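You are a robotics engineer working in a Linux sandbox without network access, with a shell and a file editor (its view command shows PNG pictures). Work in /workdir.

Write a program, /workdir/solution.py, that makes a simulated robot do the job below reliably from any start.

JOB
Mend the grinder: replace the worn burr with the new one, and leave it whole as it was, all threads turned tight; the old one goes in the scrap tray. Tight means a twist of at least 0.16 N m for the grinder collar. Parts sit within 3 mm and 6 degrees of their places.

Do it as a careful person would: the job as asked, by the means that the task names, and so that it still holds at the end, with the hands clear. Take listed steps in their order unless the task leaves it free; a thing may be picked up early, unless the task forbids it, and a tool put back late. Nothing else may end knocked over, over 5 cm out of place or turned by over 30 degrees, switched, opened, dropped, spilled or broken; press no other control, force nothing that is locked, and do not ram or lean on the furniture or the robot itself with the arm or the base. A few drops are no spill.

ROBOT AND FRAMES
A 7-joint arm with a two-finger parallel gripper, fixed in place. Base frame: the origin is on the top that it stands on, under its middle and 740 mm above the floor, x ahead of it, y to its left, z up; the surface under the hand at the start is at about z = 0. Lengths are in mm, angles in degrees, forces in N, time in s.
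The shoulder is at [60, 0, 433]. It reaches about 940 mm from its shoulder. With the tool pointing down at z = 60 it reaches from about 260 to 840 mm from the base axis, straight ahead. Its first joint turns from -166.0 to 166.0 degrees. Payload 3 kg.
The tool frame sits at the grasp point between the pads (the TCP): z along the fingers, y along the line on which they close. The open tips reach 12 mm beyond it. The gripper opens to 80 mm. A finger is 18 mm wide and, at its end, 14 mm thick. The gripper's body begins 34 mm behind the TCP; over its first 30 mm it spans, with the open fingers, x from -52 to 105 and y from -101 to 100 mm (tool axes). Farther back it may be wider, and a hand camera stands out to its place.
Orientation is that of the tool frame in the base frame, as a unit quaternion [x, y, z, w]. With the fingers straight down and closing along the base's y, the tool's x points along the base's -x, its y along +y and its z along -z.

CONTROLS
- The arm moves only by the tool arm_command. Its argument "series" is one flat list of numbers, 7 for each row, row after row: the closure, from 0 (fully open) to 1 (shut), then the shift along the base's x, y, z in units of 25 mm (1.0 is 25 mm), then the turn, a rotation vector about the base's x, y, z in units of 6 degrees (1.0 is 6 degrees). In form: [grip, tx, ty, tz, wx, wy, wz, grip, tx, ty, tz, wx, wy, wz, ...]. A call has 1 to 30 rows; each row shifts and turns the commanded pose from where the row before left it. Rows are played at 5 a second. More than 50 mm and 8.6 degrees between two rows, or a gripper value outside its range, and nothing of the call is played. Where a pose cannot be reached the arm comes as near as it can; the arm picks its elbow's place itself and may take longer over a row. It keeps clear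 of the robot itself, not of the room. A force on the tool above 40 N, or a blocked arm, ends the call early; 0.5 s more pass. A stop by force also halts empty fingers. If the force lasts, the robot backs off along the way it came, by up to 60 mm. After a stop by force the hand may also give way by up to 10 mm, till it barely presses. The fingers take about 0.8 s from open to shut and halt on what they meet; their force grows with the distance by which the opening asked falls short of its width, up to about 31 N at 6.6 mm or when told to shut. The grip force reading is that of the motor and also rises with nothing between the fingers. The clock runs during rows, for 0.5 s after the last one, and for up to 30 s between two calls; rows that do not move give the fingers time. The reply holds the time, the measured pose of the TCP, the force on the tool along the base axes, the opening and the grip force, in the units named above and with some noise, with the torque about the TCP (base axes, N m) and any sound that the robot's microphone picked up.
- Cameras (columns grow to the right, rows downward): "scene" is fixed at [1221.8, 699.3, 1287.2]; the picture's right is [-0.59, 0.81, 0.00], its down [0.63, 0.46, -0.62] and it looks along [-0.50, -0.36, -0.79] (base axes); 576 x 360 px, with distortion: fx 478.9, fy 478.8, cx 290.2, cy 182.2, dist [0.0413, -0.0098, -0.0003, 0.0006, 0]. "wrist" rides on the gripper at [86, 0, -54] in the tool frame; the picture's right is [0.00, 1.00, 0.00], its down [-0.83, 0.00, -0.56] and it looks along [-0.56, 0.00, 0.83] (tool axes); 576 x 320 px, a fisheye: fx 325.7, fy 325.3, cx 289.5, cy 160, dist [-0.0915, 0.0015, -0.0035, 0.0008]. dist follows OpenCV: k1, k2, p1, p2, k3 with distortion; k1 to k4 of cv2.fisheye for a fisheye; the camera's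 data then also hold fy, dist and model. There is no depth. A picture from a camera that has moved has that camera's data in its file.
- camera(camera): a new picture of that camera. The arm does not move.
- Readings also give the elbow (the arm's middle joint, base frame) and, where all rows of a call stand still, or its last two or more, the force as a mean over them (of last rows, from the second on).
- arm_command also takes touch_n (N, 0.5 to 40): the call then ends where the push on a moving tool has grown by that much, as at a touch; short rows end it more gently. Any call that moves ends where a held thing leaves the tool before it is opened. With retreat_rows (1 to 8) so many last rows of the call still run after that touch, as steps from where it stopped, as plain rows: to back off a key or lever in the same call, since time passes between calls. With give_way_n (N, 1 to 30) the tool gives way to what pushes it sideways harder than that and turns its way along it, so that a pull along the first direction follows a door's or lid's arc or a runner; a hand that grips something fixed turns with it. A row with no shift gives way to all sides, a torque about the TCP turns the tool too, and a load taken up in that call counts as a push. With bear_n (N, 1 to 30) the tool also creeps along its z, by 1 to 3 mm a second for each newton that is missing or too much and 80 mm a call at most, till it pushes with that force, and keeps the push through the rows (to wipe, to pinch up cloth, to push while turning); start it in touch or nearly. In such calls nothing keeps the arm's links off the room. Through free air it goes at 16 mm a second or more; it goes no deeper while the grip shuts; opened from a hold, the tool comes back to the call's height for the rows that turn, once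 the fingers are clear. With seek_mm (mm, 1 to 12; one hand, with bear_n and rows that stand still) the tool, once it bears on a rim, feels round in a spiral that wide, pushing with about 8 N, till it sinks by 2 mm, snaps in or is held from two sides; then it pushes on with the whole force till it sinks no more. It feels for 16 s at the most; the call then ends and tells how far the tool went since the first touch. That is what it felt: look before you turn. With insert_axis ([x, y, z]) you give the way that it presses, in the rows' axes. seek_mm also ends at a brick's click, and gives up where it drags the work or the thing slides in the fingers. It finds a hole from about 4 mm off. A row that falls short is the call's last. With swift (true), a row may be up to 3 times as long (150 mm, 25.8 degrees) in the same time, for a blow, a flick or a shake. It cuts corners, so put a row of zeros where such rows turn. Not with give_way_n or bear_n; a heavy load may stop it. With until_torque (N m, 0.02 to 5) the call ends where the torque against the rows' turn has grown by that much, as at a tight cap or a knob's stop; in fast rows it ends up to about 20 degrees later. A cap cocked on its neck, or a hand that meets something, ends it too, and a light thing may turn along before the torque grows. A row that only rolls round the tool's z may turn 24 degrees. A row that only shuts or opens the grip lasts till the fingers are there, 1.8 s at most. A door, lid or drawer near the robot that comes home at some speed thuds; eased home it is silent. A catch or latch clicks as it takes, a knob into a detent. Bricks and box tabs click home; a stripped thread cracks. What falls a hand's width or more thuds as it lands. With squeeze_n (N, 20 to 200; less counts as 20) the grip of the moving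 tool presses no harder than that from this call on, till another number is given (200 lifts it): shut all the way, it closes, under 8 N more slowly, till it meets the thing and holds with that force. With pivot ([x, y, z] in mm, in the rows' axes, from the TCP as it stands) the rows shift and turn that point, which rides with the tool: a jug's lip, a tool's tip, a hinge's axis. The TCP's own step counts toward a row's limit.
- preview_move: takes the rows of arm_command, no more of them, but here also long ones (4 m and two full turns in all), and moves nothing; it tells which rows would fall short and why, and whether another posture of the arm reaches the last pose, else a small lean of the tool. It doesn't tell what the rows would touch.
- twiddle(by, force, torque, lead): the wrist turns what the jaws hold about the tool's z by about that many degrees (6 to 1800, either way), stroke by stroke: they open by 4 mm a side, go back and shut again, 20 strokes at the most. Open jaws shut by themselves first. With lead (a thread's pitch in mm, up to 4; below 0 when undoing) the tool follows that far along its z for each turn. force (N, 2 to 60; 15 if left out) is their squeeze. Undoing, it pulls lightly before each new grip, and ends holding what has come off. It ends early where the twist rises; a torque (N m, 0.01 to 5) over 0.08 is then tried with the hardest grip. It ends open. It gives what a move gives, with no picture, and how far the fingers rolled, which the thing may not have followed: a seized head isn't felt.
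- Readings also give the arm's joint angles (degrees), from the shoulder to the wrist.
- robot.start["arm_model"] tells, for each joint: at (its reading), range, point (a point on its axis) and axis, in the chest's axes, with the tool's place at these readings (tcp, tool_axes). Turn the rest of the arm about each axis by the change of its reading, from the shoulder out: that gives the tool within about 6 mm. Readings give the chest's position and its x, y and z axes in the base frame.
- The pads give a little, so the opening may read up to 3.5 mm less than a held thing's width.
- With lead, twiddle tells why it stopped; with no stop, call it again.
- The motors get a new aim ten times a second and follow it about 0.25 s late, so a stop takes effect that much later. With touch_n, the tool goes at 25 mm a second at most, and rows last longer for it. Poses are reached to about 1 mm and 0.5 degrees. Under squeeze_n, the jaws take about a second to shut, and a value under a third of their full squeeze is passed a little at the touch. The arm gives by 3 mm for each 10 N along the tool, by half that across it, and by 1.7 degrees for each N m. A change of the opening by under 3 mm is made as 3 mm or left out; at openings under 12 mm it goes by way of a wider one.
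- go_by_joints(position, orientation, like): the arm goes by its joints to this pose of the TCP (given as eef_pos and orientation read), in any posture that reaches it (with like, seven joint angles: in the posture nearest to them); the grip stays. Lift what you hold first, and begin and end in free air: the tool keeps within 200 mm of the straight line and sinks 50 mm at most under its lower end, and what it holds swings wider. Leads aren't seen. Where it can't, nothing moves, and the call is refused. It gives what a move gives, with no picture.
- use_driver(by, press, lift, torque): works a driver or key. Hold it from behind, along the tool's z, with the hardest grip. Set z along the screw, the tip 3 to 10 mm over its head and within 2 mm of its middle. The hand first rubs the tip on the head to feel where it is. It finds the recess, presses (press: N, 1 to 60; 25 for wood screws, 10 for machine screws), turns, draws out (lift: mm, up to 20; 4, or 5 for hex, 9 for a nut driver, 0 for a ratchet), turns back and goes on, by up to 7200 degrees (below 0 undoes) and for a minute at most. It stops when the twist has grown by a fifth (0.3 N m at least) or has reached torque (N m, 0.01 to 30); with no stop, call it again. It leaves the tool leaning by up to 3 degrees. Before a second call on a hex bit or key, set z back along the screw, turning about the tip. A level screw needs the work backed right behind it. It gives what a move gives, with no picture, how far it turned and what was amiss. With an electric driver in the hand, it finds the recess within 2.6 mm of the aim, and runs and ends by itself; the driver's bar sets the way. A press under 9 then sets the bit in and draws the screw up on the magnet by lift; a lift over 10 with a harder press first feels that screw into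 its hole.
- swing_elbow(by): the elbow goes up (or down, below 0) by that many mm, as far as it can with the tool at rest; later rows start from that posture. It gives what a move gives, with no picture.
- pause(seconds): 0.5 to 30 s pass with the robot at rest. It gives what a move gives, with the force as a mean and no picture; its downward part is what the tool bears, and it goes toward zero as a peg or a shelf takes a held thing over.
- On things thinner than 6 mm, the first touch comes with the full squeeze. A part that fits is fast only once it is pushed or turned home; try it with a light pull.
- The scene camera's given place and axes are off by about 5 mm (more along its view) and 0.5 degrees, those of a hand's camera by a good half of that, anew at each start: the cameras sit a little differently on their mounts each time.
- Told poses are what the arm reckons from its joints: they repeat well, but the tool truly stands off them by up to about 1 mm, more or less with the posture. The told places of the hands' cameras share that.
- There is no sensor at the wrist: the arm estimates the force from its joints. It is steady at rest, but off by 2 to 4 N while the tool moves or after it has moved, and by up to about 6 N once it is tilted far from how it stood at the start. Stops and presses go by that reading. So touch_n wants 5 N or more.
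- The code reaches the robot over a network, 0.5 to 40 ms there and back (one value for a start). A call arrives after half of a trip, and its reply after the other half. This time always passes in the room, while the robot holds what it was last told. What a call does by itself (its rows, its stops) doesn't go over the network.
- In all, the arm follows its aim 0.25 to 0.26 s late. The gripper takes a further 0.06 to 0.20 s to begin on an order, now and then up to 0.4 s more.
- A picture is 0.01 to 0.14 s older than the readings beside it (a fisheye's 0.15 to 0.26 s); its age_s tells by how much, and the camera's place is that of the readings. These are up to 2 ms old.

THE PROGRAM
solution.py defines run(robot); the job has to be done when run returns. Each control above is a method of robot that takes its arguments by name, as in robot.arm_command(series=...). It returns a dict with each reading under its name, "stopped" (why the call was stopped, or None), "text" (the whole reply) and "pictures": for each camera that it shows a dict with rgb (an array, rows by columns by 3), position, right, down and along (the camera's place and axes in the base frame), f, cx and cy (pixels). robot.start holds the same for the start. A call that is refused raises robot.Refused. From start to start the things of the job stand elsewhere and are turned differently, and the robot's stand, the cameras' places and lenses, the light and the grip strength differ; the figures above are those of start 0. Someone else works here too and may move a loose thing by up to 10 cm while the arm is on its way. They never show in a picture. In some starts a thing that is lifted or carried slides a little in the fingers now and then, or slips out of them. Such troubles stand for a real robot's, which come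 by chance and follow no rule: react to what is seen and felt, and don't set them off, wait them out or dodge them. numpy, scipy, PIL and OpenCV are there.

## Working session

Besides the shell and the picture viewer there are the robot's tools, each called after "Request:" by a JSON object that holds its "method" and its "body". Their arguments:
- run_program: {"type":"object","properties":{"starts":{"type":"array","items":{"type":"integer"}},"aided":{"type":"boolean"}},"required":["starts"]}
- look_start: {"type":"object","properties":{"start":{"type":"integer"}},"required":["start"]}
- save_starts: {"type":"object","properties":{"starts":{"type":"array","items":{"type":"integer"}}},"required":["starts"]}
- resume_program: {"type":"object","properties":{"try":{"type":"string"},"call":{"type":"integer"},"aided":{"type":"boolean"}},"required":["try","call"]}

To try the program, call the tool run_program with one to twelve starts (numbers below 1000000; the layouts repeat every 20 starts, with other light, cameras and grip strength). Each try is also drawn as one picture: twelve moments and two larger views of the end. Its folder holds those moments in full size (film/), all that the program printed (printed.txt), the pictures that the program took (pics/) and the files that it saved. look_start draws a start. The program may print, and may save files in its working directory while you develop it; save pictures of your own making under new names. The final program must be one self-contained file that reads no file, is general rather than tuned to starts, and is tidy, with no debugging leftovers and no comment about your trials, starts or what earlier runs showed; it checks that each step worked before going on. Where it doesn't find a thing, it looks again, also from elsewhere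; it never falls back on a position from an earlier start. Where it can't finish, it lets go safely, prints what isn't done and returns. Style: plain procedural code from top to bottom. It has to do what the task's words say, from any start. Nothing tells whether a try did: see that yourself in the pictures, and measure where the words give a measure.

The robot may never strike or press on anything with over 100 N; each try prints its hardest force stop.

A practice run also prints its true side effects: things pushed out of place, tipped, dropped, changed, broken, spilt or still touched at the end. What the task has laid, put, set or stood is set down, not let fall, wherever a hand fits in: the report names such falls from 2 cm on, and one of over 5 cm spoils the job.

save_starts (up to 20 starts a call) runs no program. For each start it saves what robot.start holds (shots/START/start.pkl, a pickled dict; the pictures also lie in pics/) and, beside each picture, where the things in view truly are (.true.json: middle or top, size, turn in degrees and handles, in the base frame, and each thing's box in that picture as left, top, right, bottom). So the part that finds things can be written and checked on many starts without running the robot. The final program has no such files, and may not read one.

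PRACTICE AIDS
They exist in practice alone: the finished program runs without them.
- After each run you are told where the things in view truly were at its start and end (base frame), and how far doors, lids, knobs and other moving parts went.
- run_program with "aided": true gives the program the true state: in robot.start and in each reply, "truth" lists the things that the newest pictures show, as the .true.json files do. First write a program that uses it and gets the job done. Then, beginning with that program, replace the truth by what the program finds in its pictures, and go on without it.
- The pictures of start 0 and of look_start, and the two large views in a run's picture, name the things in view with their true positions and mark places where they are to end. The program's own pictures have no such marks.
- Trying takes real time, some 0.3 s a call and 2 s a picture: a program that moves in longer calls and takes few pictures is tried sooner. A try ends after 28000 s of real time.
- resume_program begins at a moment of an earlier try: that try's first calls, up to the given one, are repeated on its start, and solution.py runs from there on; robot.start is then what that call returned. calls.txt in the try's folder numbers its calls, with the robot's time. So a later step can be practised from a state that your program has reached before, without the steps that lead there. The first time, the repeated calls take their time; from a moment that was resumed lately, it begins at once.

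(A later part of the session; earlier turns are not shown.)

```bash
cd /workdir/dev; sed -n 1,480p main.py
```

```text
"""Replaces the worn burr of a coffee grinder.

The grinder is taken apart from the top, the worn burr is laid in the scrap tray, and the stack is
built up again on the new burr. Every part is found by fitting its outline to the hand camera's picture.
A pose of the tool is [x, y, z, yaw, pitch, roll], with zero angles for fingers straight down.
"""
import cv2
import numpy as np
from scipy import ndimage
from scipy.optimize import least_squares
from scipy.spatial.transform import Rotation

UP = np.array([0.0, 0.0, 1.0])
FLAT = np.array([1.0, 1.0, 0.0])
DOWN = Rotation.from_quat([0, 1, 0, 0])
SHOULDER = np.array([60.0, 0.0, 433.0])
CAMERA_AT = np.array([86.0, 0.0, -54.0])
HAND_SECTION = [(-36, -100), (-34, -68), (-30, -37), (-4, -34), (24, -37), (34, -68), (36, -100)]  # x and z, over its whole width
MOUNT_SECTION = [(-52, -100), (-52, -70), (-52, -43), (62, -40), (99, -50), (105, -80)]  # x and z of the camera and its mount
HAND_BODY = np.array([(x, y, z) for x, z in HAND_SECTION for y in range(-100, 101, 25)]
                     + [(x, y, z) for x, z in MOUNT_SECTION for y in (-35, 0, 35)])
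ARM_SPHERES = np.array([(0, 0, 55), (0, 80, 55), (-75, 80, 45), (-150, 50, 55), (-230, 0, 65)])  # along joints 5 and 6; radius
TWISTS = np.array([0, 0, 1, 0, 1, 0, 0])  # the joints that take the arm out of its plane
SURVEY_HEIGHT = 480
ROUTE_HEIGHT = 340
HOVER = 38
TRAY_FLOOR = 4
GRINDER_TOP = 106
THREAD_PITCH = 2.0
THREAD_LENGTH = 6.0
TIGHT_TORQUE = 0.4
STAND_UP_PATH = np.array([(82, 94), (72, 94), (50, 101), (15, 105), (-25, 101)])  # x and z of the TCP as it tips that hopper back

# profile: (radius, height) corners of the turned part; edges: the corners that show as lines, under: from below only;
# face: a circle on its top, whose warmth and brightness lie in the given ranges relative to the bench;
# home: height of its foot in the grinder; sunk: how much of it is hidden there; over: the part that centres it there;
# hold, side: where the TCP grips it; width: the opening then; open: the opening to go round it.
DARK = dict(warmth=(-9, -1.0), brightness=(-9, -0.2))
STEEL = dict(warmth=(-9, -0.9), brightness=(-1.2, 9))
BURR = dict(profile=[(15, 0.6), (21, 0.6), (21, 22.8), (19.8, 24), (16.5, 24), (14.9, 22.3)], edges=[1, 2, 5], under=[0],
            face=(18, 24), home=105, sunk=14, over='seat', hold=28.5, side=0, width=41, open=62)
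PARTS = {
    'lid': dict(DARK, profile=[(0, 0), (42, 0), (42, 7), (46.8, 7), (47, 9.6), (45.5, 11), (11, 11.4), (11, 27.5), (9.5, 29), (0, 29)],
                edges=[3, 4, 6, 7], under=[1], face=(30, 11), home=224, over='hopper', hold=25, side=0, width=21, open=50),
    'hopper': dict(profile=[(12, -0.6), (15.9, -0.6), (15.9, 12), (25.2, 12), (25, 31.8), (46.2, 64), (46.2, 87), (43.7, 87),
                            (43.7, 64.3), (22.5, 32.2), (12, 24)],
                   edges=[1, 3, 4, 5, 6, 7, 8, 9], under=[0], face=(17, 28), warmth=(-9, 0.3), brightness=(-9, -0.5),
                   home=143, sunk=13, over='collar', hold=81, side=44.8, width=2.5, open=24),
    'collar': dict(DARK, profile=[(25, 0), (28.9, 0.2), (29, 46.1), (28, 47), (18, 47), (16.5, 45.7), (16.5, 33), (25, 33)],
                   edges=[1, 2, 5], under=[0, 6], face=(23, 47), home=109, over='ring', hold=39, side=0, width=57, open=80),
    'ring': dict(profile=[(11, 0), (14.5, 0), (14.5, 5.6), (22.6, 5.6), (22.6, 15.2), (21.7, 16), (13, 16), (11, 14)],
                 edges=[3, 4, 7], under=[0, 1], face=(17, 16), warmth=(-9, -0.8), brightness=(0.2, 9),
                 home=124, over='new burr', hold=15, side=0, width=44.5, open=66),
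    'worn burr': dict(BURR, warmth=(-0.9, 9), brightness=(-9, -0.8)),
    'new burr': dict(BURR, **STEEL),
    'seat': dict(BURR, **STEEL, profile=[(22.1, 0), (24.3, 0), (24.3, 13.8), (22.1, 13.4)], edges=[2, 3], face=(23.2, 14), sunk=0),
}

state = {}


class Setback(Exception):
    """A step went wrong in a way that another attempt may mend."""


class Stuck(Exception):
    """The job cannot be finished."""


# ---------------------------------------------------------------- geometry

def unit(v):
    return v / np.maximum(np.linalg.norm(v, axis=-1, keepdims=True), 1e-9)


def apart(a, b):
    return np.linalg.norm(a[..., :2] - b[..., :2], axis=-1)


def azimuth(point):
    return heading(point[..., :3] - SHOULDER)


def outward(point):
    return unit((point[..., :3] - SHOULDER) * FLAT)


def lean(axis):
    return np.degrees(np.arccos(np.clip(axis[2], -1, 1)))


def heading(direction):
    return np.degrees(np.arctan2(direction[..., 1], direction[..., 0]))


def circle(radius, z, count=16):
    a = np.arange(count) * 2 * np.pi / count
    return np.stack([radius * np.cos(a), radius * np.sin(a), z + 0 * a], 1)


def plane_grid(centre, half, z, step):
    span = np.arange(-half, half + step / 2, step)
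    x, y = np.meshgrid(centre[0] + span, centre[1] + span)
    return np.stack([x, y, z + 0 * x], -1)


def turn_between(a, b):
    across = np.cross(a, b)
    return Rotation.from_rotvec(unit(across) * np.arctan2(np.linalg.norm(across), a @ b))


def orientation(pose):
    return Rotation.from_euler('ZYX', np.array(pose)[..., 3:], degrees=True) * DOWN


def make_pose(point, rotation, near_yaw):
    angles = (rotation * DOWN.inv()).as_euler('ZYX', degrees=True)
    angles[0] += 360 * np.round((near_yaw - angles[0]) / 360)
    return np.array([*point, *angles])


def shifted(pose, by):
    return pose + np.array([*by, 0, 0, 0])


def backed(pose, distance):
    return shifted(pose, orientation(pose).apply([0, 0, -distance]))


def size(name):
    """Radius and height of a part."""
    return np.max(PARTS[name]['profile'], 0)


def middle_of(name, place):
    return place['foot'] + size(name)[1] / 2 * place['axis']


def depth(name, axis):
    """How far a part with this axis reaches below its foot."""
    return np.max(np.array(PARTS[name]['profile']) @ [np.linalg.norm(axis[:2]), -axis[2]])


# ---------------------------------------------------------------- pictures

def camera_frame(pic, mount=None):
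    """Place and axes of a camera; for the hand's camera with the measured error of its mount."""
    if pic['model'] != 'fisheye':
        return pic['position'], pic['axes']
    mount = state['mount'] if mount is None else mount
    turn = Rotation.from_rotvec(mount[3:], degrees=True).as_matrix()
    return pic['position'] + mount[:3] @ pic['axes'], turn @ pic['axes']


def project(pic, points, mount=None):
    eye, axes = camera_frame(pic, mount)
    x, y, z = np.moveaxis((points - eye) @ axes.T, -1, 0)
    k = pic['dist']
    if pic['model'] == 'fisheye':
        rho = np.maximum(np.hypot(x, y), 1e-9)
        angle = np.arctan2(rho, z)
        q = np.minimum(angle, 1.3) ** 2
        scale = angle * (1 + q * (k[0] + q * (k[1] + q * (k[2] + q * k[3])))) / rho
    else:
        z = np.maximum(z, 1e-3)
        q = np.minimum((x * x + y * y) / z ** 2, 1)
        scale = (1 + q * (k[0] + q * (k[1] + q * k[4]))) / z
    return np.stack([pic['f'] * x * scale + pic['cx'], pic['fy'] * y * scale + pic['cy']], -1)


def sample(image, uv, outside=np.nan):
    flat = uv.reshape(-1, 2)
    rows = np.resize(flat, (len(flat) // 1000 + 1, 1000, 2)).astype(np.float32)
    found = cv2.remap(image, rows, None, cv2.INTER_LINEAR, borderValue=[outside] * 4)
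    return found.reshape(-1, *image.shape[2:])[:len(flat)].reshape(*uv.shape[:-1], *image.shape[2:])


def share(pic, mask, points):
    """The share of each set of points that falls on the mask."""
    return sample(np.float32(mask), project(pic, points), 0).mean(-1)


def prepare(picture, reading):
    """A picture with its linear light, its colours relative to the bench's wood, and the hand's state."""
    pic = dict(picture, position=np.array(picture['position'], float), tcp=np.array(reading['eef_pos'], float),
               tool=Rotation.from_quat(reading['orientation']).as_matrix(), opening=reading['opening'])
    u, _, vt = np.linalg.svd(np.array([pic['right'], pic['down'], pic['along']], float))
    pic['axes'] = u @ vt
    pic['light'] = cv2.GaussianBlur((pic['rgb'].astype(np.float32) / 255) ** 2.2, (0, 0), 0.6)
    red, green, blue = np.moveaxis(np.log(cv2.GaussianBlur(pic['light'], (0, 0), 0.8) + 0.002), -1, 0)
    colours = np.stack([red - green, green - blue, green], -1)
    if pic['model'] not in state['wood']:
        brown = ((colours > [0.35, 0.5, -4]) & (colours < [1.2, 1.8, 0])).all(-1)
        state['wood'][pic['model']] = np.median(colours[brown], 0) if brown.any() else np.array([0.7, 1.0, -2.0])
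    wood = state['wood'][pic['model']]
    woody = (np.abs(colours - wood) < [0.2, 0.25, 2]).all(-1)
    pic['tint'] = colours - np.float32(np.median(colours[woody], 0) if woody.mean() > 0.03 else wood)
    return pic


def is_wood(pic):
    red, yellow, bright = np.moveaxis(pic['tint'], -1, 0)
    return (np.abs(red) < 0.3) & (np.abs(yellow) < 0.55) & (bright > -1.8) & (red + yellow > -0.6)


def is_red(pic):
    return (pic['tint'][..., 0] > 0.6) & (pic['tint'][..., 1] < -0.3)


def is_yellow(pic):
    red, yellow, bright = np.moveaxis(pic['tint'], -1, 0)
    return (yellow > 0.45 + 1.5 * np.maximum(red, 0)) & (red < 0.3) & (bright > -1.5)


def is_dark(pic):
    red, yellow, bright = np.moveaxis(pic['tint'], -1, 0)
    return (red + yellow < -1.1) & (bright < -0.7)


def behind_fingers(pic, points):
    local = (points - pic['tcp']) @ pic['tool']
    hidden = np.zeros(points.shape[:-1], bool)
    for x in (-11, 0, 11):
        part = (CAMERA_AT[0] - x) / np.maximum(CAMERA_AT[0] - local[..., 0], 1e-3)
        y = np.abs(local[..., 1]) * part - pic['opening'] / 2
        z = CAMERA_AT[2] + (local[..., 2] - CAMERA_AT[2]) * part
        hidden |= (part < 1) & (z < 15) & (y > -3) & (y < 20 + 1.5 * np.maximum(5 - z, 0))
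    return hidden


# ---------------------------------------------------------------- finding the parts in a picture

def part_frame(pic, foot, axis):
    """Axes of a part, z along its axis and x towards the camera, and the camera's place in them."""
    eye = camera_frame(pic)[0] - foot
    x = unit(eye - (eye @ axis) * axis)
    axes = np.array([x, np.cross(axis, x), axis])
    return axes, axes @ eye


def outline(name, eye):
    """The lines that a part shows to an eye in its own frame: points, tangents and corner numbers (-1 on a flank)."""
    profile = np.array(PARTS[name]['profile'], float)
    points, tangents, corners = [], [], []
    for i in PARTS[name]['edges'] + (PARTS[name]['under'] if eye[2] < 0 else []):
        ring = circle(*profile[i], int(2.5 * profile[i, 0]))
        points.append(ring)
        tangents.append(unit(np.cross(UP, ring)))
        corners += [i] * len(ring)
    for start, end in zip(profile, profile[1:]):
        dr, dz = end - start
        cosine = (start[0] + dr / max(dz, 1e-6) * (eye[2] - start[1])) / eye[0]
        if dz > 6 and abs(cosine) < 1:
            r, z = np.linspace(start, end, int(dz / 2.5) + 2)[1:-1].T
            for sine in np.sqrt(1 - cosine ** 2) * np.array([-1, 1]):
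                points.append(np.stack([r * cosine, r * sine, z], 1))
                tangents.append(np.tile(unit(np.array([dr * cosine, dr * sine, dz])), (len(r), 1)))
                corners += [-1] * len(r)
    points, tangents = np.vstack(points), np.vstack(tangents)
    solid = cv2.fillPoly(np.zeros((400, 200), np.uint8), [np.int32(np.round(profile * 4 + [0, 8]))], 1)
    solid = cv2.erode(solid, np.ones((3, 3)))
    rays = points[:, None] + unit(eye - points)[:, None] * np.arange(1.0, 100)[:, None]
    r = np.minimum(np.hypot(rays[..., 0], rays[..., 1]) * 4 + 0.5, 199).astype(int)
    z = np.clip(rays[..., 2] * 4 + 8.5, 0, 399).astype(int)
    seen = ~solid[z, r].any(1)
    return points[seen], tangents[seen], np.array(corners)[seen]


def find_edges(pic, points, tangents, reach):
    """The picture's nearest clear edge across each point: its pixel, normal and weight, and whether it is in view."""
    uv = project(pic, points)
    along = unit(project(pic, points + 0.5 * tangents) - uv)
    normal = along[:, ::-1] * [1, -1]
    steps = np.arange(-reach - 1, reach + 1.01, 0.5)
    strip = uv[:, None, None] + steps[:, None, None] * normal[:, None, None] + np.arange(-2, 3)[:, None] * along[:, None, None]
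    light = sample(pic['light'], strip).mean(2)
    in_view = np.isfinite(light).all((1, 2)) & ~behind_fingers(pic, points)
    light = np.nan_to_num(light)
    slope = np.sqrt(((light[:, 2:] - light[:, :-2]) ** 2).mean(2))
    left, mid, right = slope[:, :-2], slope[:, 1:-1], slope[:, 2:]
    peaks = np.where((mid >= left) & (mid > right), mid / (light[:, 2:-2].mean(2) + 0.01), 0)
    best = np.argmax(np.sqrt(peaks) * np.exp(-0.7 * (steps[2:-2] / reach) ** 2), 1)
    left, mid, right, strength = (values[np.arange(len(uv)), best] for values in (left, mid, right, peaks))
    shift = steps[2:-2][best] + 0.25 * np.clip((right - left) / np.maximum(2 * mid - left - right, 1e-6), -1, 1)
    return uv + shift[:, None] * normal, normal, np.minimum(strength / 0.12, 1) * in_view, in_view


def fit_part(pics, name, foot, axis=UP, slack=(5, 5, 0, 0, 0, 0), reaches=(3, 2, 2), frame=np.eye(3)):
    """Pulls a part's outline onto the pictures' edges; slack is how freely it shifts along and turns about the frame's axes."""
    middle = size(name)[1] / 2
    hidden = PARTS[name].get('sunk', 0) - abs(foot[2] - PARTS[name]['home'])

    def moved(x):
        shift, turn = (x * slack).reshape(2, 3) @ frame.T
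        turned = Rotation.from_rotvec(turn, degrees=True).apply(axis)
        return foot + shift + middle * (axis - turned), turned

    def misses(x):
        place, turned = moved(x)
        pixels = [project(pic, local @ part_frame(pic, place, turned)[0] + place) for pic, local in zip(pics, outlines)]
        return ((np.vstack(pixels) - uv) * normal).sum(1)

    x = np.zeros(6)
    for reach in reaches:
        outlines, edges = [], []
        for pic in pics:
            axes, eye = part_frame(pic, *moved(x))
            local, tangents, _ = outline(name, eye)
            shown = local[:, 2] >= hidden
            outlines.append(local[shown])
            edges.append(find_edges(pic, local[shown] @ axes + moved(x)[0], tangents[shown] @ axes, reach))
        uv, normal, weight, in_view = map(np.concatenate, zip(*edges))
        miss = misses(x)
        slopes = np.array([(misses(x + 1e-3 * e) - miss) / 1e-3 if s else 0 * miss for e, s in zip(np.eye(6), slack)])
        for _ in range(3):
            trust = slopes * weight / (1 + (3 * miss / reach) ** 2) / 4
            step = np.linalg.solve(trust @ slopes.T + np.eye(6), trust @ miss + x)
            x, miss = x - step, miss - step @ slopes
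    match = (weight * np.exp(-0.5 * miss ** 2)).sum() / max(in_view.sum(), 0.4 * len(in_view))
    return dict(foot=moved(x)[0], axis=moved(x)[1], match=match)


def best_fit(fits, least=0):
    """The fit that matches best, or None if none matches that well."""
    return max((fit for fit in fits if fit and fit['match'] >= least), key=lambda fit: fit['match'], default=None)


def has_colour(name, tint):
    warmth, brightness = tint[..., 0] + tint[..., 1], tint[..., 2]
    (least_warm, most_warm), (darkest, brightest) = PARTS[name]['warmth'], PARTS[name]['brightness']
    return (least_warm < warmth) & (warmth < most_warm) & (darkest < brightness) & (brightness < brightest)


def edge_directions(pic, grid, step):
    """The picture's edges on a level grid, as complex numbers: how clear each is, and twice the angle of its normal."""
    view = cv2.GaussianBlur(sample(pic['light'], project(pic, grid)), (0, 0), 1.0)
    dy, dx = np.gradient(np.log(view + 0.01), axis=(0, 1))
    slope = np.nan_to_num(((dx + 1j * dy) ** 2).mean(2))
    return slope / (np.abs(slope) + 0.004 * step ** 2)


def agreement(edges, cells, normals, rim):
    """How well lines with these normals, so many cells away, agree with the edges; for each cell inside the rim."""
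    columns, rows = np.clip(np.round(cells[:, :2]), -rim, rim).astype(int).T + rim
    kernel = np.zeros((2 * rim + 1, 2 * rim + 1), complex)
    np.add.at(kernel, (rows, columns), np.exp(2j * np.radians(heading(normals))))
    return sum(cv2.filter2D(np.float32(side(edges)), -1, np.float32(side(kernel))) for side in (np.real, np.imag))[rim:-rim, rim:-rim]


def circle_scores(pic, name, foot, half, step):
    """How well the circles of an upright part agree with the picture at each place of a square round foot."""
    axes, eye = part_frame(pic, foot, UP)
    local, _, corners = outline(name, eye)
    rim = int(50 / step)
    total = 0
    for i in PARTS[name]['edges']:
        grid = plane_grid(foot, half + rim * step, foot[2] + PARTS[name]['profile'][i][1], step)
        points = local[corners == i] @ axes
        total = total + agreement(edge_directions(pic, grid, step), points / step, points, rim)
    return total / (corners >= 0).sum()


def likely_places(pic, name, foot, half):
    """The places at the height of foot and within half of it where the circles and colour of an upright part show best."""
    step = 0.5 if half <= 30 else 1.0 if half <= 200 else 2.0
    scores = circle_scores(pic, name, foot, half, step)
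    peaks = (scores == ndimage.maximum_filter(scores, 7)) & (scores > 0.3)
    places = plane_grid(foot, half, foot[2], step)[peaks][np.argsort(-scores[peaks])]
    faces = sample(pic['tint'], project(pic, places[:60, None] + circle(*PARTS[name]['face'], 32)), 0)
    return places[:60][has_colour(name, np.median(faces, 1))][:4]


def find_upright(pic, name, foot, half):
    """The part standing at the height of foot and within half of it, or None."""
    return best_fit([fit_part([pic], name, place) for place in likely_places(pic, name, foot, half)], 0.55)


def find_leaning(pic, name, foot):
    """The part near foot, free to have risen and leant."""
    fit = fit_part([pic], name, foot, UP, (4, 4, 4, 5, 5, 0), (8, 5, 3, 2, 2))
    if fit['match'] > 0.7:
        return fit
    height, shifts, axes = size(name)[1], [np.zeros(3), 5 * UP, -5 * UP, *circle(5, 0, 4)], [UP, *unit(UP + circle(0.2, 0, 4))]
    return best_fit([fit] + [fit_part([pic], name, foot + shift + height * (UP - axis), axis, (6, 6, 6, 10, 10, 0), (12, 8, 5, 3, 2, 2))
                             for shift in shifts for axis in axes])


def onto_level(pic, points, z):
    """Where the camera's rays through the points meet the level z."""
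    camera = camera_frame(pic)[0]
    return camera + (points - camera) * (z - camera[2]) / (points - camera)[..., 2:]


def likely_patches(pics, name, near, half):
    """The places at the level of near and within half of it where the views show a patch of the part's colour and size."""
    grid = plane_grid(near, half, near[2], 4)
    views = np.array([sample(np.float32(has_colour(name, pic['tint'])), project(pic, grid)) for pic in pics])
    coloured = np.nansum(views, 0) / (np.isfinite(views).sum(0) + 0.3)
    width = size(name)[0] / 10
    patches = ndimage.gaussian_filter(coloured, width) - 0.7 * ndimage.gaussian_filter(coloured, 2.5 * width)
    peaks = (patches == ndimage.maximum_filter(patches, 7)) & (patches > 0.08)
    return grid[peaks][np.argsort(apart(grid[peaks], near) / 1000 - patches[peaks])]


def likely_poses(pics, name, patch, floor):
    """For each tilt, the foot and axis at which a part near the patch, on the floor or a little over it, agrees best with the views."""
    def placed(axis):
        foot = (patch - height / 2 * axis) * FLAT + (floor + depth(name, axis)) * UP
        middle, scores = foot + height / 2 * axis, 0
        for pic, directions in zip(pics, edges):
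            axes, eye = part_frame(pic, foot, axis)
            local, tangents, _ = outline(name, eye)
            points, ahead = onto_level(pic, foot + np.array([local, local + tangents]) @ axes, patch[2])
            found = agreement(directions, (points - onto_level(pic, middle, patch[2])) / 2, np.cross(UP, ahead - points), rim)
            scores += sample(found, (onto_level(pic, middle + shifts, patch[2]) - patch)[:, :2] / 2 + 24, 0) / max(len(points), 1)
        return dict(foot=foot + shifts[scores.argmax()], axis=axis, match=scores.max())

    height, rim = size(name)[1], int(np.hypot(*size(name) * [1, 0.5]) * 0.7)
    edges = [edge_directions(pic, plane_grid(patch, 2 * (rim + 24), patch[2], 2), 2) for pic in pics]
    shifts = np.vstack([plane_grid(np.zeros(2), 28, z, 2).reshape(-1, 3) for z in (0, 4, 8, 12)])
    tilts = np.radians(np.arange(0, 91 if 'burr' in name else 181, 22.5))  # a burr is the same either way up
    return [best_fit(map(placed, circle(np.sin(tilt), np.cos(tilt), 1 + int(24 * np.sin(tilt))))) for tilt in tilts]


def colour_share(pics, name, fit):
    """The share of a fit's surface that has the part's colour in the views."""
    local = np.vstack([circle(0.9 * r, z, 12) for r, z in PARTS[name]['profile']])
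    points = fit['foot'] + local @ part_frame(pics[0], fit['foot'], fit['axis'])[0]
    coloured = np.array([sample(np.float32(has_colour(name, pic['tint'])), project(pic, points)) for pic in pics])
    return np.nansum(coloured) / (np.isfinite(coloured).sum() + 1)


def hollowness(pics, centre, normal):
    """How much darker an end of the collar is inside its rim. That tells the open end from the flat top."""
    contrasts = [0.6]
    for pic in pics:
        axes, eye = part_frame(pic, centre, normal)
        if unit(eye)[2] > 0.1:
            rim, inside = (sample(pic['tint'], project(pic, centre + circle(r, 0, 32) @ axes), 0)[:, 2] for r in (27, 20))
            contrasts.append(np.median(rim - inside))
    return np.mean(contrasts)


def fit_freely(pics, name, guess):
    """Fits a part to several views in any attitude."""
    def fit_from(foot, axis):
        return fit_part(pics, name, foot, axis, (4, 4, 4, 8, 8, 8), (8, 5, 3, 2, 2))

    fit = fit_from(guess['foot'], guess['axis'])
    foot, top, axis = fit['foot'], fit['foot'] + size(name)[1] * fit['axis'], fit['axis']
    return fit_from(top, -axis) if name == 'collar' and hollowness(pics, top, axis) > hollowness(pics, foot, -axis) else fit


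def calibrate(pics, foot):
    """Finds the error of the hand camera's mount from views of the lid, and returns the lid's place."""
    def misses(x):
        found = [((project(pic, rim + [*x[6:], foot[2]], x[:6]) - uv) * normal).sum(1) * weight for pic, rim, uv, normal, weight in views]
        return np.concatenate([*found, x[:3] / 2, x[3:6] / 0.2])

    for _ in range(2):
        views = []
        for pic in pics:
            fit = best_fit([fit_part([pic], 'lid', foot + shift, UP, (6, 6, 4, 0, 0, 0), (12, 8, 5, 3, 2)) for shift in (0, *circle(4, 0, 3))])
            if fit['match'] > 0.5:
                axes, eye = part_frame(pic, fit['foot'], UP)
                local, tangents, corners = outline('lid', eye)
                rim, tangents = local[corners >= 0] @ axes, tangents[corners >= 0] @ axes
                uv, normal, weight, _ = find_edges(pic, rim + fit['foot'], tangents, 2)
                miss = np.linalg.norm(project(pic, rim + fit['foot']) - uv, axis=1)
                views.append((pic, rim, uv, normal, np.sqrt(weight / (1 + 4 * miss ** 2))))
        if len(views) < len(pics) - 2:
            raise Setback('the lid was not seen in enough views')
        x = least_squares(misses, [*state['mount'], *foot[:2]]).x
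        state['mount'], foot = x[:6], np.array([*x[6:], foot[2]])
    return foot


def guess_grinder(pic):
    """Places where a red box shows under a dark neck and a round dark lid, the likeliest first."""
    grid = plane_grid(SHOULDER, 800, 0, 10)
```

```bash
cd /workdir/dev; sed -n 480,920p main.py
```

```text
    grid = plane_grid(SHOULDER, 800, 0, 10)
    red = share(pic, is_red(pic), grid[..., None, :] + np.vstack([circle(45, z, 12) for z in (40, 65, 90)]))
    lid = share(pic, is_dark(pic), grid[..., None, :] + np.vstack([circle(36, 235), circle(15, 235, 6), circle(15, 140, 6)]))
    beside = share(pic, is_dark(pic), grid[..., None, :] + circle(64, 235))
    score = np.minimum(red / 0.3, 1) * lid ** 2 * (1 - 0.7 * beside)
    peaks = (score == ndimage.maximum_filter(score, 15)) & (score > 0.05)
    return list(grid[peaks][np.argsort(-score[peaks])][:3])


def find_tray(pic, near, half):
    """The yellow tray's middle, points along its walls and the share of it that shows, or None."""
    grid = plane_grid(near, half, 20, 2)
    yellow = np.uint8(sample(np.float32(is_yellow(pic)), project(pic, grid), 0) > 0.5)
    labels, count = ndimage.label(ndimage.binary_opening(yellow, iterations=2))
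    if not count:
        return None
    points = grid[labels == 1 + np.argmax(np.bincount(labels.ravel())[1:])]
    box = cv2.minAreaRect(np.float32(points[:, :2]))
    corners, shown = cv2.boxPoints(box), np.prod(box[1]) / (140 * 120)
    walls = np.linspace(corners, np.roll(corners, 1, 0), 20).reshape(-1, 2)
    return dict(middle=np.array([*box[0], TRAY_FLOOR]), walls=walls, shown=shown) if 0.15 < shown < 1.8 else None


# ---------------------------------------------------------------- the arm

def arm_chain(joints):
    """For rows of joint angles: points on the joints' axes and the TCP; the joints' axes and the tool's."""
    model = state['arm']
    points = np.tile(np.vstack([model['point'], model['tcp']]) + SHOULDER * UP, (len(joints), 1, 1))
    axes = np.tile(np.vstack([model['axis'], model['tool_axes']]), (len(joints), 1, 1))
    for i in range(7):
        turn = Rotation.from_rotvec(axes[:, i] * (model['at'][i] - joints[:, i, None]), degrees=True).as_matrix()
        points[:, i + 1:] = points[:, i, None] + (points[:, i + 1:] - points[:, i, None]) @ turn
        axes[:, i + 1:] = axes[:, i + 1:] @ turn
    return points, axes


def solve_joints(poses):
    """Joint angles for the poses, with the elbow up and the arm little twisted; and whether the arm gets there."""
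    joints = [0, 35, 0, 125, 0, 35, 0] + azimuth(poses)[:, None] * [1, 0, 0, 0, 0, 0, 1] - poses[:, 3:4] * np.eye(7)[6]
    wanted = orientation(poses)
    for pull in np.geomspace(1e-1, 1e-5, 16):
        points, axes = arm_chain(joints)
        turn = wanted * Rotation.from_matrix(axes[:, 7:])
        miss = np.hstack([(poses[:, :3] - points[:, 7]) / 5, turn.as_rotvec(degrees=True)])
        slopes = np.concatenate([np.cross(axes[:, :7], points[:, 7:] - points[:, :7]) * np.pi / 900, axes[:, :7]], 2)
        normal = slopes @ slopes.transpose(0, 2, 1) + pull * np.diag(TWISTS + 0.1)
        step = np.linalg.solve(normal, slopes @ miss[..., None] - (pull * TWISTS * joints)[..., None])[..., 0]
        joints = joints + step / np.maximum(np.abs(step).max(1, keepdims=True) / 20, 1)
    low, high = np.transpose(state['arm']['range'])
    return joints, (np.abs(miss).max(1) < 0.5) & ((joints > low + 3) & (joints < high - 3)).all(1)


def within_reach(poses):
    """The poses, moved away from the robot or towards it as far as the elbow needs; and their joint angles."""
    poses = poses.copy()
    for _ in range(20):
        joints, reached = solve_joints(poses)
        push = 10.0 * (joints[:, 3] > 171) - 20.0 * (joints[:, 3] < np.where(reached, 32, 60))
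        if not push.any():
            break
        poses[:, :3] += push[:, None] * outward(poses)
    return poses, joints


def wrist_bend(joints):
    """How far the wrist is bent in the arm's plane. Near zero, any sideways move would twist the forearm right round."""
    return joints[..., 5] * np.cos(np.radians(joints[..., 4]))


# ---------------------------------------------------------------- the room round the hand

def grinder_centre():
    return state['where']['seat']['foot'] * FLAT


def in_grinder(place):
    return apart(place['foot'], grinder_centre()) < 40 and place['foot'][2] > 95


def is_tipped(place):
    return lean(place['axis']) > 50


def map_bench(pics):
    """Maps the bench: a cell is no higher than the lowest point over it behind which a camera sees wood.

    The far rim of the bench counts as high, since a wall may stand there.
    """
    centre = grinder_centre()
    grid = plane_grid(centre, 640, 0, 10)
    heights = np.full(grid.shape[:2], 300.0)
    for pic in pics:
        clear = cv2.erode(np.float32(is_wood(pic) | is_yellow(pic)), np.ones((2, 2)))
        for z in (0, 15, 30, 50, 70, 90, 110, 130, 160, 190, 220, 260):
            heights[(sample(clear, project(pic, grid + z * UP), 0) > 0.9) & (heights > z)] = z
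    hull = cv2.convexHull(np.argwhere(ndimage.binary_opening(heights == 0, iterations=3))[:, ::-1].astype(np.int32))
    bench = cv2.fillConvexPoly(np.zeros(heights.shape, np.uint8), hull, 1) > 0
    heights[~ndimage.binary_erosion(bench, iterations=2)] = 0
    heights[apart(grid, state['where']['new burr']['foot']) < 40] = 0
    grinder = apart(grid, centre) < 135
    heights[grinder] = np.minimum(heights[grinder], 110)
    plate = (np.abs(grid[..., :2] - [-18, 40]) < [188, 191]).all(-1)
    heights[plate] = 100
    heights[apart(grid, SHOULDER) < 85] = 300
    inland = 10 * ndimage.distance_transform_edt(bench)
    far_rim = (apart(grid, centre) > 470) & (inland < 170) & ~plate
    heights[far_rim] = 300
    state.update(grid=grid, heights=heights, inland=inland)


def obstacle_heights(without):
    grid, heights = state['grid'], state['heights'].copy()
    columns, rows = np.clip(np.round((state['tray']['walls'] - grid[0, 0, :2]) / 10).astype(int), 0, len(grid) - 1).T
    heights[rows, columns] = np.maximum(heights[rows, columns], 28)
    for radius, top in ((60, GRINDER_TOP), (26, 119)):
        under = apart(grid, grinder_centre()) < radius
        heights[under] = np.maximum(heights[under], top)
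    for name, place in state['where'].items():
        if name not in (without, state['held'], 'seat'):
            radius, height = size(name)
            middle = place['foot'] + place['axis'] * height / 2
            upright, sideways = abs(place['axis'][2]), np.linalg.norm(place['axis'][:2])
            under = apart(grid, middle) < radius + 3 + height / 4 * sideways
            heights[under] = np.maximum(heights[under], middle[2] + upright * height / 2 + radius * sideways)
    return heights


def distance_field(without=None):
    """Distances to the mapped things, below zero inside them."""
    solid = obstacle_heights(without)[..., None] > 10 * np.arange(46) + 3
    return np.where(solid, 4 - 10 * ndimage.distance_transform_edt(solid), 10 * ndimage.distance_transform_edt(~solid) - 6)


def hand_spheres(opening):
    """Spheres [x, y, z, radius] in the tool's frame that cover the hand, its camera and what it holds."""
    spheres = [(*point, 0) for point in HAND_BODY]
    spheres += [(0, side * (opening / 2 + out), z, 10) for side in (-1, 1) for out, z in ((7, 2), (22, -22))]
    spheres += [(0, 0, z, 55) for z in (-130, -200)]
    if state['held']:
        foot, axis = state['in_hand']
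        turn = turn_between(-UP, axis) * DOWN
        for r, z in PARTS[state['held']]['profile']:
            spheres += [(*point, 0) for point in turn.apply(circle(r, z, 8)) + foot]
    return np.array(spheres, float)


def clearances(field, poses, joints, opening):
    """For each pose, the distances from the mapped things to the spheres of the hand, wrist and forearm."""
    spheres = hand_spheres(opening)
    hand = spheres[:, :3] @ orientation(poses).as_matrix().transpose(0, 2, 1)
    points, axes = arm_chain(joints)
    arm = points[:, 5, None] - points[:, 7, None] + ARM_SPHERES[:, :2] @ axes[:, 4:6]
    leeway = [arm @ Rotation.from_rotvec(turn * axes[:, 6], degrees=True).as_matrix() for turn in (-15, 15)]
    cells = (poses[:, None, :3] + np.hstack([hand, *leeway]) - state['grid'][0, 0])[..., [1, 0, 2]] / 10
    distances = ndimage.map_coordinates(field, np.moveaxis(cells, -1, 0), order=1, mode='nearest')
    return distances - np.r_[spheres[:, 3], ARM_SPHERES[:, 2], ARM_SPHERES[:, 2]]


# ---------------------------------------------------------------- moving

def measured_pose():
    reply = state['reply']
    point = np.array(reply['eef_pos'], float)
    return make_pose(point, Rotation.from_quat(reply['orientation']), azimuth(point) - reply['joint angles'][6])


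def held_place():
    pose = measured_pose()
    foot, axis = state['in_hand']
    return pose[:3] + orientation(pose).apply(foot), orientation(pose).apply(axis)


def record_grip(foot, axis):
    pose = measured_pose()
    state['in_hand'] = orientation(pose).inv().apply([foot - pose[:3], axis])


def held_tilt():
    """The pitch that the hand would need to hold its part upright."""
    axis = state['in_hand'][1]
    return np.degrees(np.arctan2(axis[0], -axis[2]))


def lose_part():
    name, foot = state['held'], held_place()[0]
    landing = dict(foot=foot, axis=UP, fell=True, lost=True)
    landing['foot'] = grinder_centre() + resting_height(name) * UP if in_grinder(landing) else foot * FLAT
    state['where'][name].update(landing)
    state['held'] = None
    raise Setback(f'the {name} slipped out of the fingers')


def note(reply):
    """Keeps the readings, and raises a setback if the held part has left the fingers."""
    state['reply'] = reply
    if state['held'] and reply['opening'] < max(PARTS[state['held']]['width'] - 8, 0.5):
        lose_part()
    return reply


def rows_through(waypoints, step, turn):
    poses = [measured_pose()]
    for pose in waypoints:
        change = pose - poses[-1]
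        count = int(np.ceil(max(np.linalg.norm(change[:3]) / step, np.abs(change[3:]).sum() / turn, 1)))
        poses += list(np.linspace(poses[-1], pose, count + 1)[1:])
    poses = np.array(poses)
    turns = (orientation(poses[1:]) * orientation(poses[:-1]).inv()).as_rotvec(degrees=True)
    return np.column_stack([np.full(len(turns), state['closure']), np.diff(poses[:, :3], axis=0) / 25, turns / 6])


def move(robot, *waypoints, step=25, turn=8, rest=0, **limits):
    """Moves the tool straight through the waypoints; tells whether it got there without a stop."""
    rows = rows_through(waypoints + waypoints[-1:] * rest, step, turn)
    for first in range(0, len(rows), 30):
        reply = note(robot.arm_command(series=rows[first:first + 30].ravel().tolist(), **limits))
        if reply['stopped'] or 'out of reach' in reply['text']:
            return False
    return True


def rise(robot, by, **limits):
    return move(robot, shifted(measured_pose(), by * UP), **limits)


def back_off(robot, by):
    return move(robot, within_reach(backed(measured_pose(), by)[None])[0][0], step=8)


def set_opening(robot, opening):
    state['closure'] = 1 - opening / 80
    return note(robot.arm_command(series=[state['closure'], 0, 0, 0, 0, 0, 0]))['opening']


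def room_at(field, poses, joints):
    """The least distance from the mapped things at each pose, with the fingers as they are or are about to be."""
    return clearances(field, poses, joints, max(state['reply']['opening'], 80 * (1 - state['closure']))).min(1)


def route(goal, room):
    """Waypoints round the robot's base to over the goal, and whether there is room to go down from there freely.

    They are raised wherever something is in the way or the wrist is too straight.
    """
    ends = np.array([measured_pose(), goal])
    count = int(max(apart(*ends) / 25, np.abs(ends[0] - ends[1])[3:].max() / 8)) + 2
    poses = np.linspace(*ends, count)
    bearing, radius = np.radians(np.linspace(*azimuth(ends), count)), np.linspace(*apart(ends, SHOULDER), count)
    poses[:, :2] = SHOULDER[:2] + np.stack([radius * np.cos(bearing), radius * np.sin(bearing)], 1)
    sideways = np.ptp(azimuth(ends)) > 3 or np.ptp(orientation(ends).apply(UP), axis=0).max() > 0.06
    poses, joints = within_reach(poses)
    if 'grid' not in state:
        return poses, True
    field = distance_field()
    at_ends = room_at(field, ends, joints[[0, -1]])
    margin = np.minimum(room, (np.maximum(at_ends, 12) - 3 + 0.5 * apart(poses[:, None], ends)).min(1))
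    for _ in range(40):
        low = (poses[:, 2] < ROUTE_HEIGHT) & ((room_at(field, poses, joints) < margin) | sideways & (wrist_bend(joints) < 15))
        if not low.any():
            break
        heights = poses[:, 2] + 12 * low
        poses[:, 2] = np.minimum(np.maximum.accumulate(heights), np.maximum.accumulate(heights[::-1])[::-1])
        poses, joints = within_reach(poses)
    return poses, at_ends[1] > 15


def straighten(robot):
    """Brings the elbow back into the arm's plane, out of which it drifts on the way round the base. The tool stays."""
    pose, drifted = measured_pose(), np.array(state['reply']['joint angles'])
    straight = solve_joints(pose[None])[0][0]
    steps = int(np.abs((straight - drifted) * TWISTS).max() + 14) // 20
    if wrist_bend(straight) > 12 and wrist_bend(drifted) > 0:
        for like in np.linspace(drifted, straight, steps + 1)[1:]:
            try:
                note(robot.go_by_joints(position=pose[:3].tolist(), orientation=orientation(pose).as_quat().tolist(), like=like.tolist()))
            except robot.Refused:
                return


def travel(robot, goal):
    """Takes the tool to the goal over all that is in the way; after a stop, once more, higher and by feel."""
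    briskly, by_feel = dict(step=20 if state['held'] else 25), dict(step=5, touch_n=12)
    for room, limits in ((25, briskly), (120, by_feel)):
        waypoints, free = route(goal, room)
        for leg in np.array_split(waypoints, 1 + np.ptp(azimuth(waypoints)) // 35):
            if not move(robot, *leg, **limits):
                break
            straighten(robot)
        else:
            if move(robot, goal, rest=1, **(limits if free else by_feel)):
                return
            if not free:
                break
        back_off(robot, 50)
    raise Setback('the hand did not get through')


def pose_costs(name, poses):
    """What speaks against each pose for handling a part: want of reach or room, a twisted arm, or an earlier failure."""
    joints, reached = solve_joints(poses)
    lowest = (poses[:, None, 2] + orientation(poses).as_matrix()[:, 2] @ HAND_BODY.T).min(1)
    costs = np.where(reached & solve_joints(poses + HOVER * np.eye(6)[2])[1] & (lowest > 2), 0, np.inf)
    field = distance_field(name)
    room = np.minimum(*(clearances(field, poses, joints, PARTS[name][opening]) for opening in ('open', 'width')))
    for wanted, weight in ((4, 8), (15, 1.5), (50, 0.2)):
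        costs += weight * np.linalg.norm(np.maximum(wanted - room, 0), 4, axis=1)
    costs += np.abs(joints[:, 4]) * np.where(joints[:, 5] > 20, 0.1, 1.5)
    costs += 2 * np.maximum(25 - wrist_bend(joints), 0) * (np.abs(poses[:, 4]) > 15)
    for failed in state['failed']:
        turn = np.degrees((orientation(poses) * orientation(failed).inv()).magnitude())
        costs += 30 * np.exp(-(apart(poses, failed) / 70) ** 2 - (turn / 30) ** 2)
    return costs


def choose_pose(name, poses, costs):
    """The number of the best pose for handling a part, given further costs of each."""
    costs = costs + pose_costs(name, poses)
    if np.isinf(costs).all():
        raise Setback(f'the place of the {name} is out of reach')
    state['chosen'] = poses[np.argmin(costs)]
    return np.argmin(costs)


def take_picture(robot, camera='wrist'):
    return prepare(robot.camera(camera=camera)['pictures'][camera], state['reply'])


def look_from(robot, pose):
    state['closure'] = 1 if state['held'] else 0
    travel(robot, within_reach(pose[None])[0][0])
    return take_picture(robot)


def overview_pose(point, height, turn):
    """A pose with the fingers down that has the point in view, as far as the arm comfortably gets there."""
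    yaw = azimuth(point) + turn
    over = point + orientation([0, 0, 0, yaw, 0, 0]).apply([40, 0, 0])
    place = SHOULDER * FLAT + outward(over) * np.clip(apart(over, SHOULDER), 330, 680) + height * UP
    return np.array([*place, yaw, 0, 0])


# ---------------------------------------------------------------- getting to know the bench

def find_grinder(robot):
    """Looks for the lid from above, where the scene camera suggests it and round the hand's own place."""
    here = measured_pose()[:3] * FLAT
    for turn in (-75, 5, 90, 170):
        for guess in guess_grinder(take_picture(robot, 'scene')) + [here]:
            pic = look_from(robot, overview_pose(guess, SURVEY_HEIGHT, turn))
            lid = find_upright(pic, 'lid', guess * FLAT + PARTS['lid']['home'] * UP, 300)
            if lid:
                return lid['foot']
    raise Stuck('the grinder was not found')


def survey(robot):
    """Finds the grinder, the tray and the new burr, maps the bench and calibrates the hand's camera."""
    state['mount'] = np.zeros(6)
    rise(robot, SURVEY_HEIGHT - measured_pose()[2])
    lid = find_grinder(robot)
    wide = [look_from(robot, overview_pose(lid, SURVEY_HEIGHT, turn)) for turn in (-75, 5, 90, 170)]
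    lid = calibrate(wide, lid)
    near = [look_from(robot, np.array([*lid[:2], height, azimuth(lid) + turn, 0, 0]))
            for height, turn in ((320, 135), (320, -45), (320, 45), (272, 45))]
    lid = calibrate(wide + near, lid)
    if fit_part(near[-1:], 'lid', lid)['match'] < 0.5:
        raise Setback('the views of the grinder do not agree')
    state['yaw'] = azimuth(lid) + 45
    state['where'] = {name: dict(foot=lid * FLAT + part['home'] * UP, axis=UP, yaw=state['yaw'], fell=False, lost=False)
                      for name, part in PARTS.items()}
    pics = wide + [take_picture(robot, 'scene')]
    burrs, trays = [], []
    for aside in (None, *circle(150, 0, 4)):
        if aside is not None:
            rise(robot, SURVEY_HEIGHT - measured_pose()[2])
            wide = [look_from(robot, overview_pose(lid + aside, SURVEY_HEIGHT, turn)) for turn in (-45, 135)]
        burrs += filter(None, [find_upright(pic, 'new burr', lid * FLAT, 460) for pic in wide])
        trays += filter(None, [find_tray(pic, lid, 600) for pic in wide])
        if burrs and trays:
            state['where']['new burr'].update(best_fit(burrs))
            state['tray'] = min(trays, key=lambda tray: abs(tray['shown'] - 1.1))
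            return map_bench(pics)
    raise Stuck('the scrap tray was not found' if burrs else 'the new burr was not found')


# ---------------------------------------------------------------- finding a part again

def resting_height(name):
    """The height at which a part comes to rest when it is put into the grinder."""
    return PARTS[name]['home'] + (THREAD_LENGTH if name == 'collar' else 0)


def plausible(name, fit):
    """Whether a fit is borne by the grinder, the tray or the bench, and is not at the place of another part."""
    middle, lowest = middle_of(name, fit), fit['foot'][2] - depth(name, fit['axis'])
    if apart(fit['foot'], grinder_centre()) < 25:
        return fit['foot'][2] > PARTS[name]['home'] - 4
    if lowest > 40 or name == 'seat':
        return apart(middle, grinder_centre()) < 100 and lowest > GRINDER_TOP - 10
    if fit['foot'][2] == TRAY_FLOOR and apart(middle, state['tray']['middle']) > 80:
        return False
    return lowest > -3 and all(apart(middle, middle_of(other, place)) > 25 for other, place in state['where'].items()
                               if other != name and not in_grinder(place))


def find_anyhow(pics, name, near, half):
    """A part within half of near, however it lies on the bench or the grinder; or None."""
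    centre, raised, guesses = grinder_centre(), min(size(name)[1] / 2 + 5, 40), [state['where'][name]]
    guesses += [dict(foot=foot, axis=UP) for pic in pics for foot in likely_places(pic, name, near * FLAT, half)[:2]]
    for spot, span, floor, count in ((near, half, 0, 6), (centre, 70, GRINDER_TOP, 2), (centre, 20, PARTS[name]['home'], 1)):
        for patch in likely_patches(pics, name, spot * FLAT + (floor + raised) * UP, span)[:count]:
            guesses += likely_poses(pics, name, patch, floor)
    fits = [fit_freely(pics, name, guess) for guess in guesses if guess]
    fit = best_fit([fit for fit in fits if plausible(name, fit) and (in_grinder(fit) or colour_share(pics, name, fit) > 0.38)])
    if fit and lean(fit['axis']) < 8:
        levels = np.array([0, TRAY_FLOOR, GRINDER_TOP, PARTS[name]['home'], resting_height(name)])
        level = levels[np.argmin(np.abs(levels - fit['foot'][2]))]
        return best_fit([fit_part(pics, name, fit['foot'] * FLAT + level * UP)], fit['match'] - 0.05) or fit
    return fit


def find_in_grinder(pic, name, half):
    """The part at its height in the grinder; None if it is not seen there or seems to sit higher up."""
    foot = state['where'][name]['foot']
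    fit = best_fit([find_upright(pic, name, foot * FLAT + z * UP, half) for z in {PARTS[name]['home'], resting_height(name)}])
    free = fit and find_leaning(pic, name, fit['foot'])
    return None if free and free['foot'][2] > fit['foot'][2] + 1.8 and free['match'] > fit['match'] + 0.04 else fit


def recognise(pic, name, half):
    """The part in a picture, leaning as it was last seen, or upright within half of where it is expected; or None."""
    place = state['where'][name]
    if lean(place['axis']) > 6:
        return best_fit([fit_part([pic], name, place['foot'], place['axis'], (2, 2, 1, 2, 2, 2), (5, 3, 2))], 0.5)
    levels = (0, TRAY_FLOOR) if place['foot'][2] < 6 else place['foot'][2:]
    for span in (20, half):
        if in_grinder(place):
            fits = [find_in_grinder(pic, name, span)]
        else:
            fits = [find_upright(pic, name, place['foot'] * FLAT + z * UP, span) for z in levels]
```

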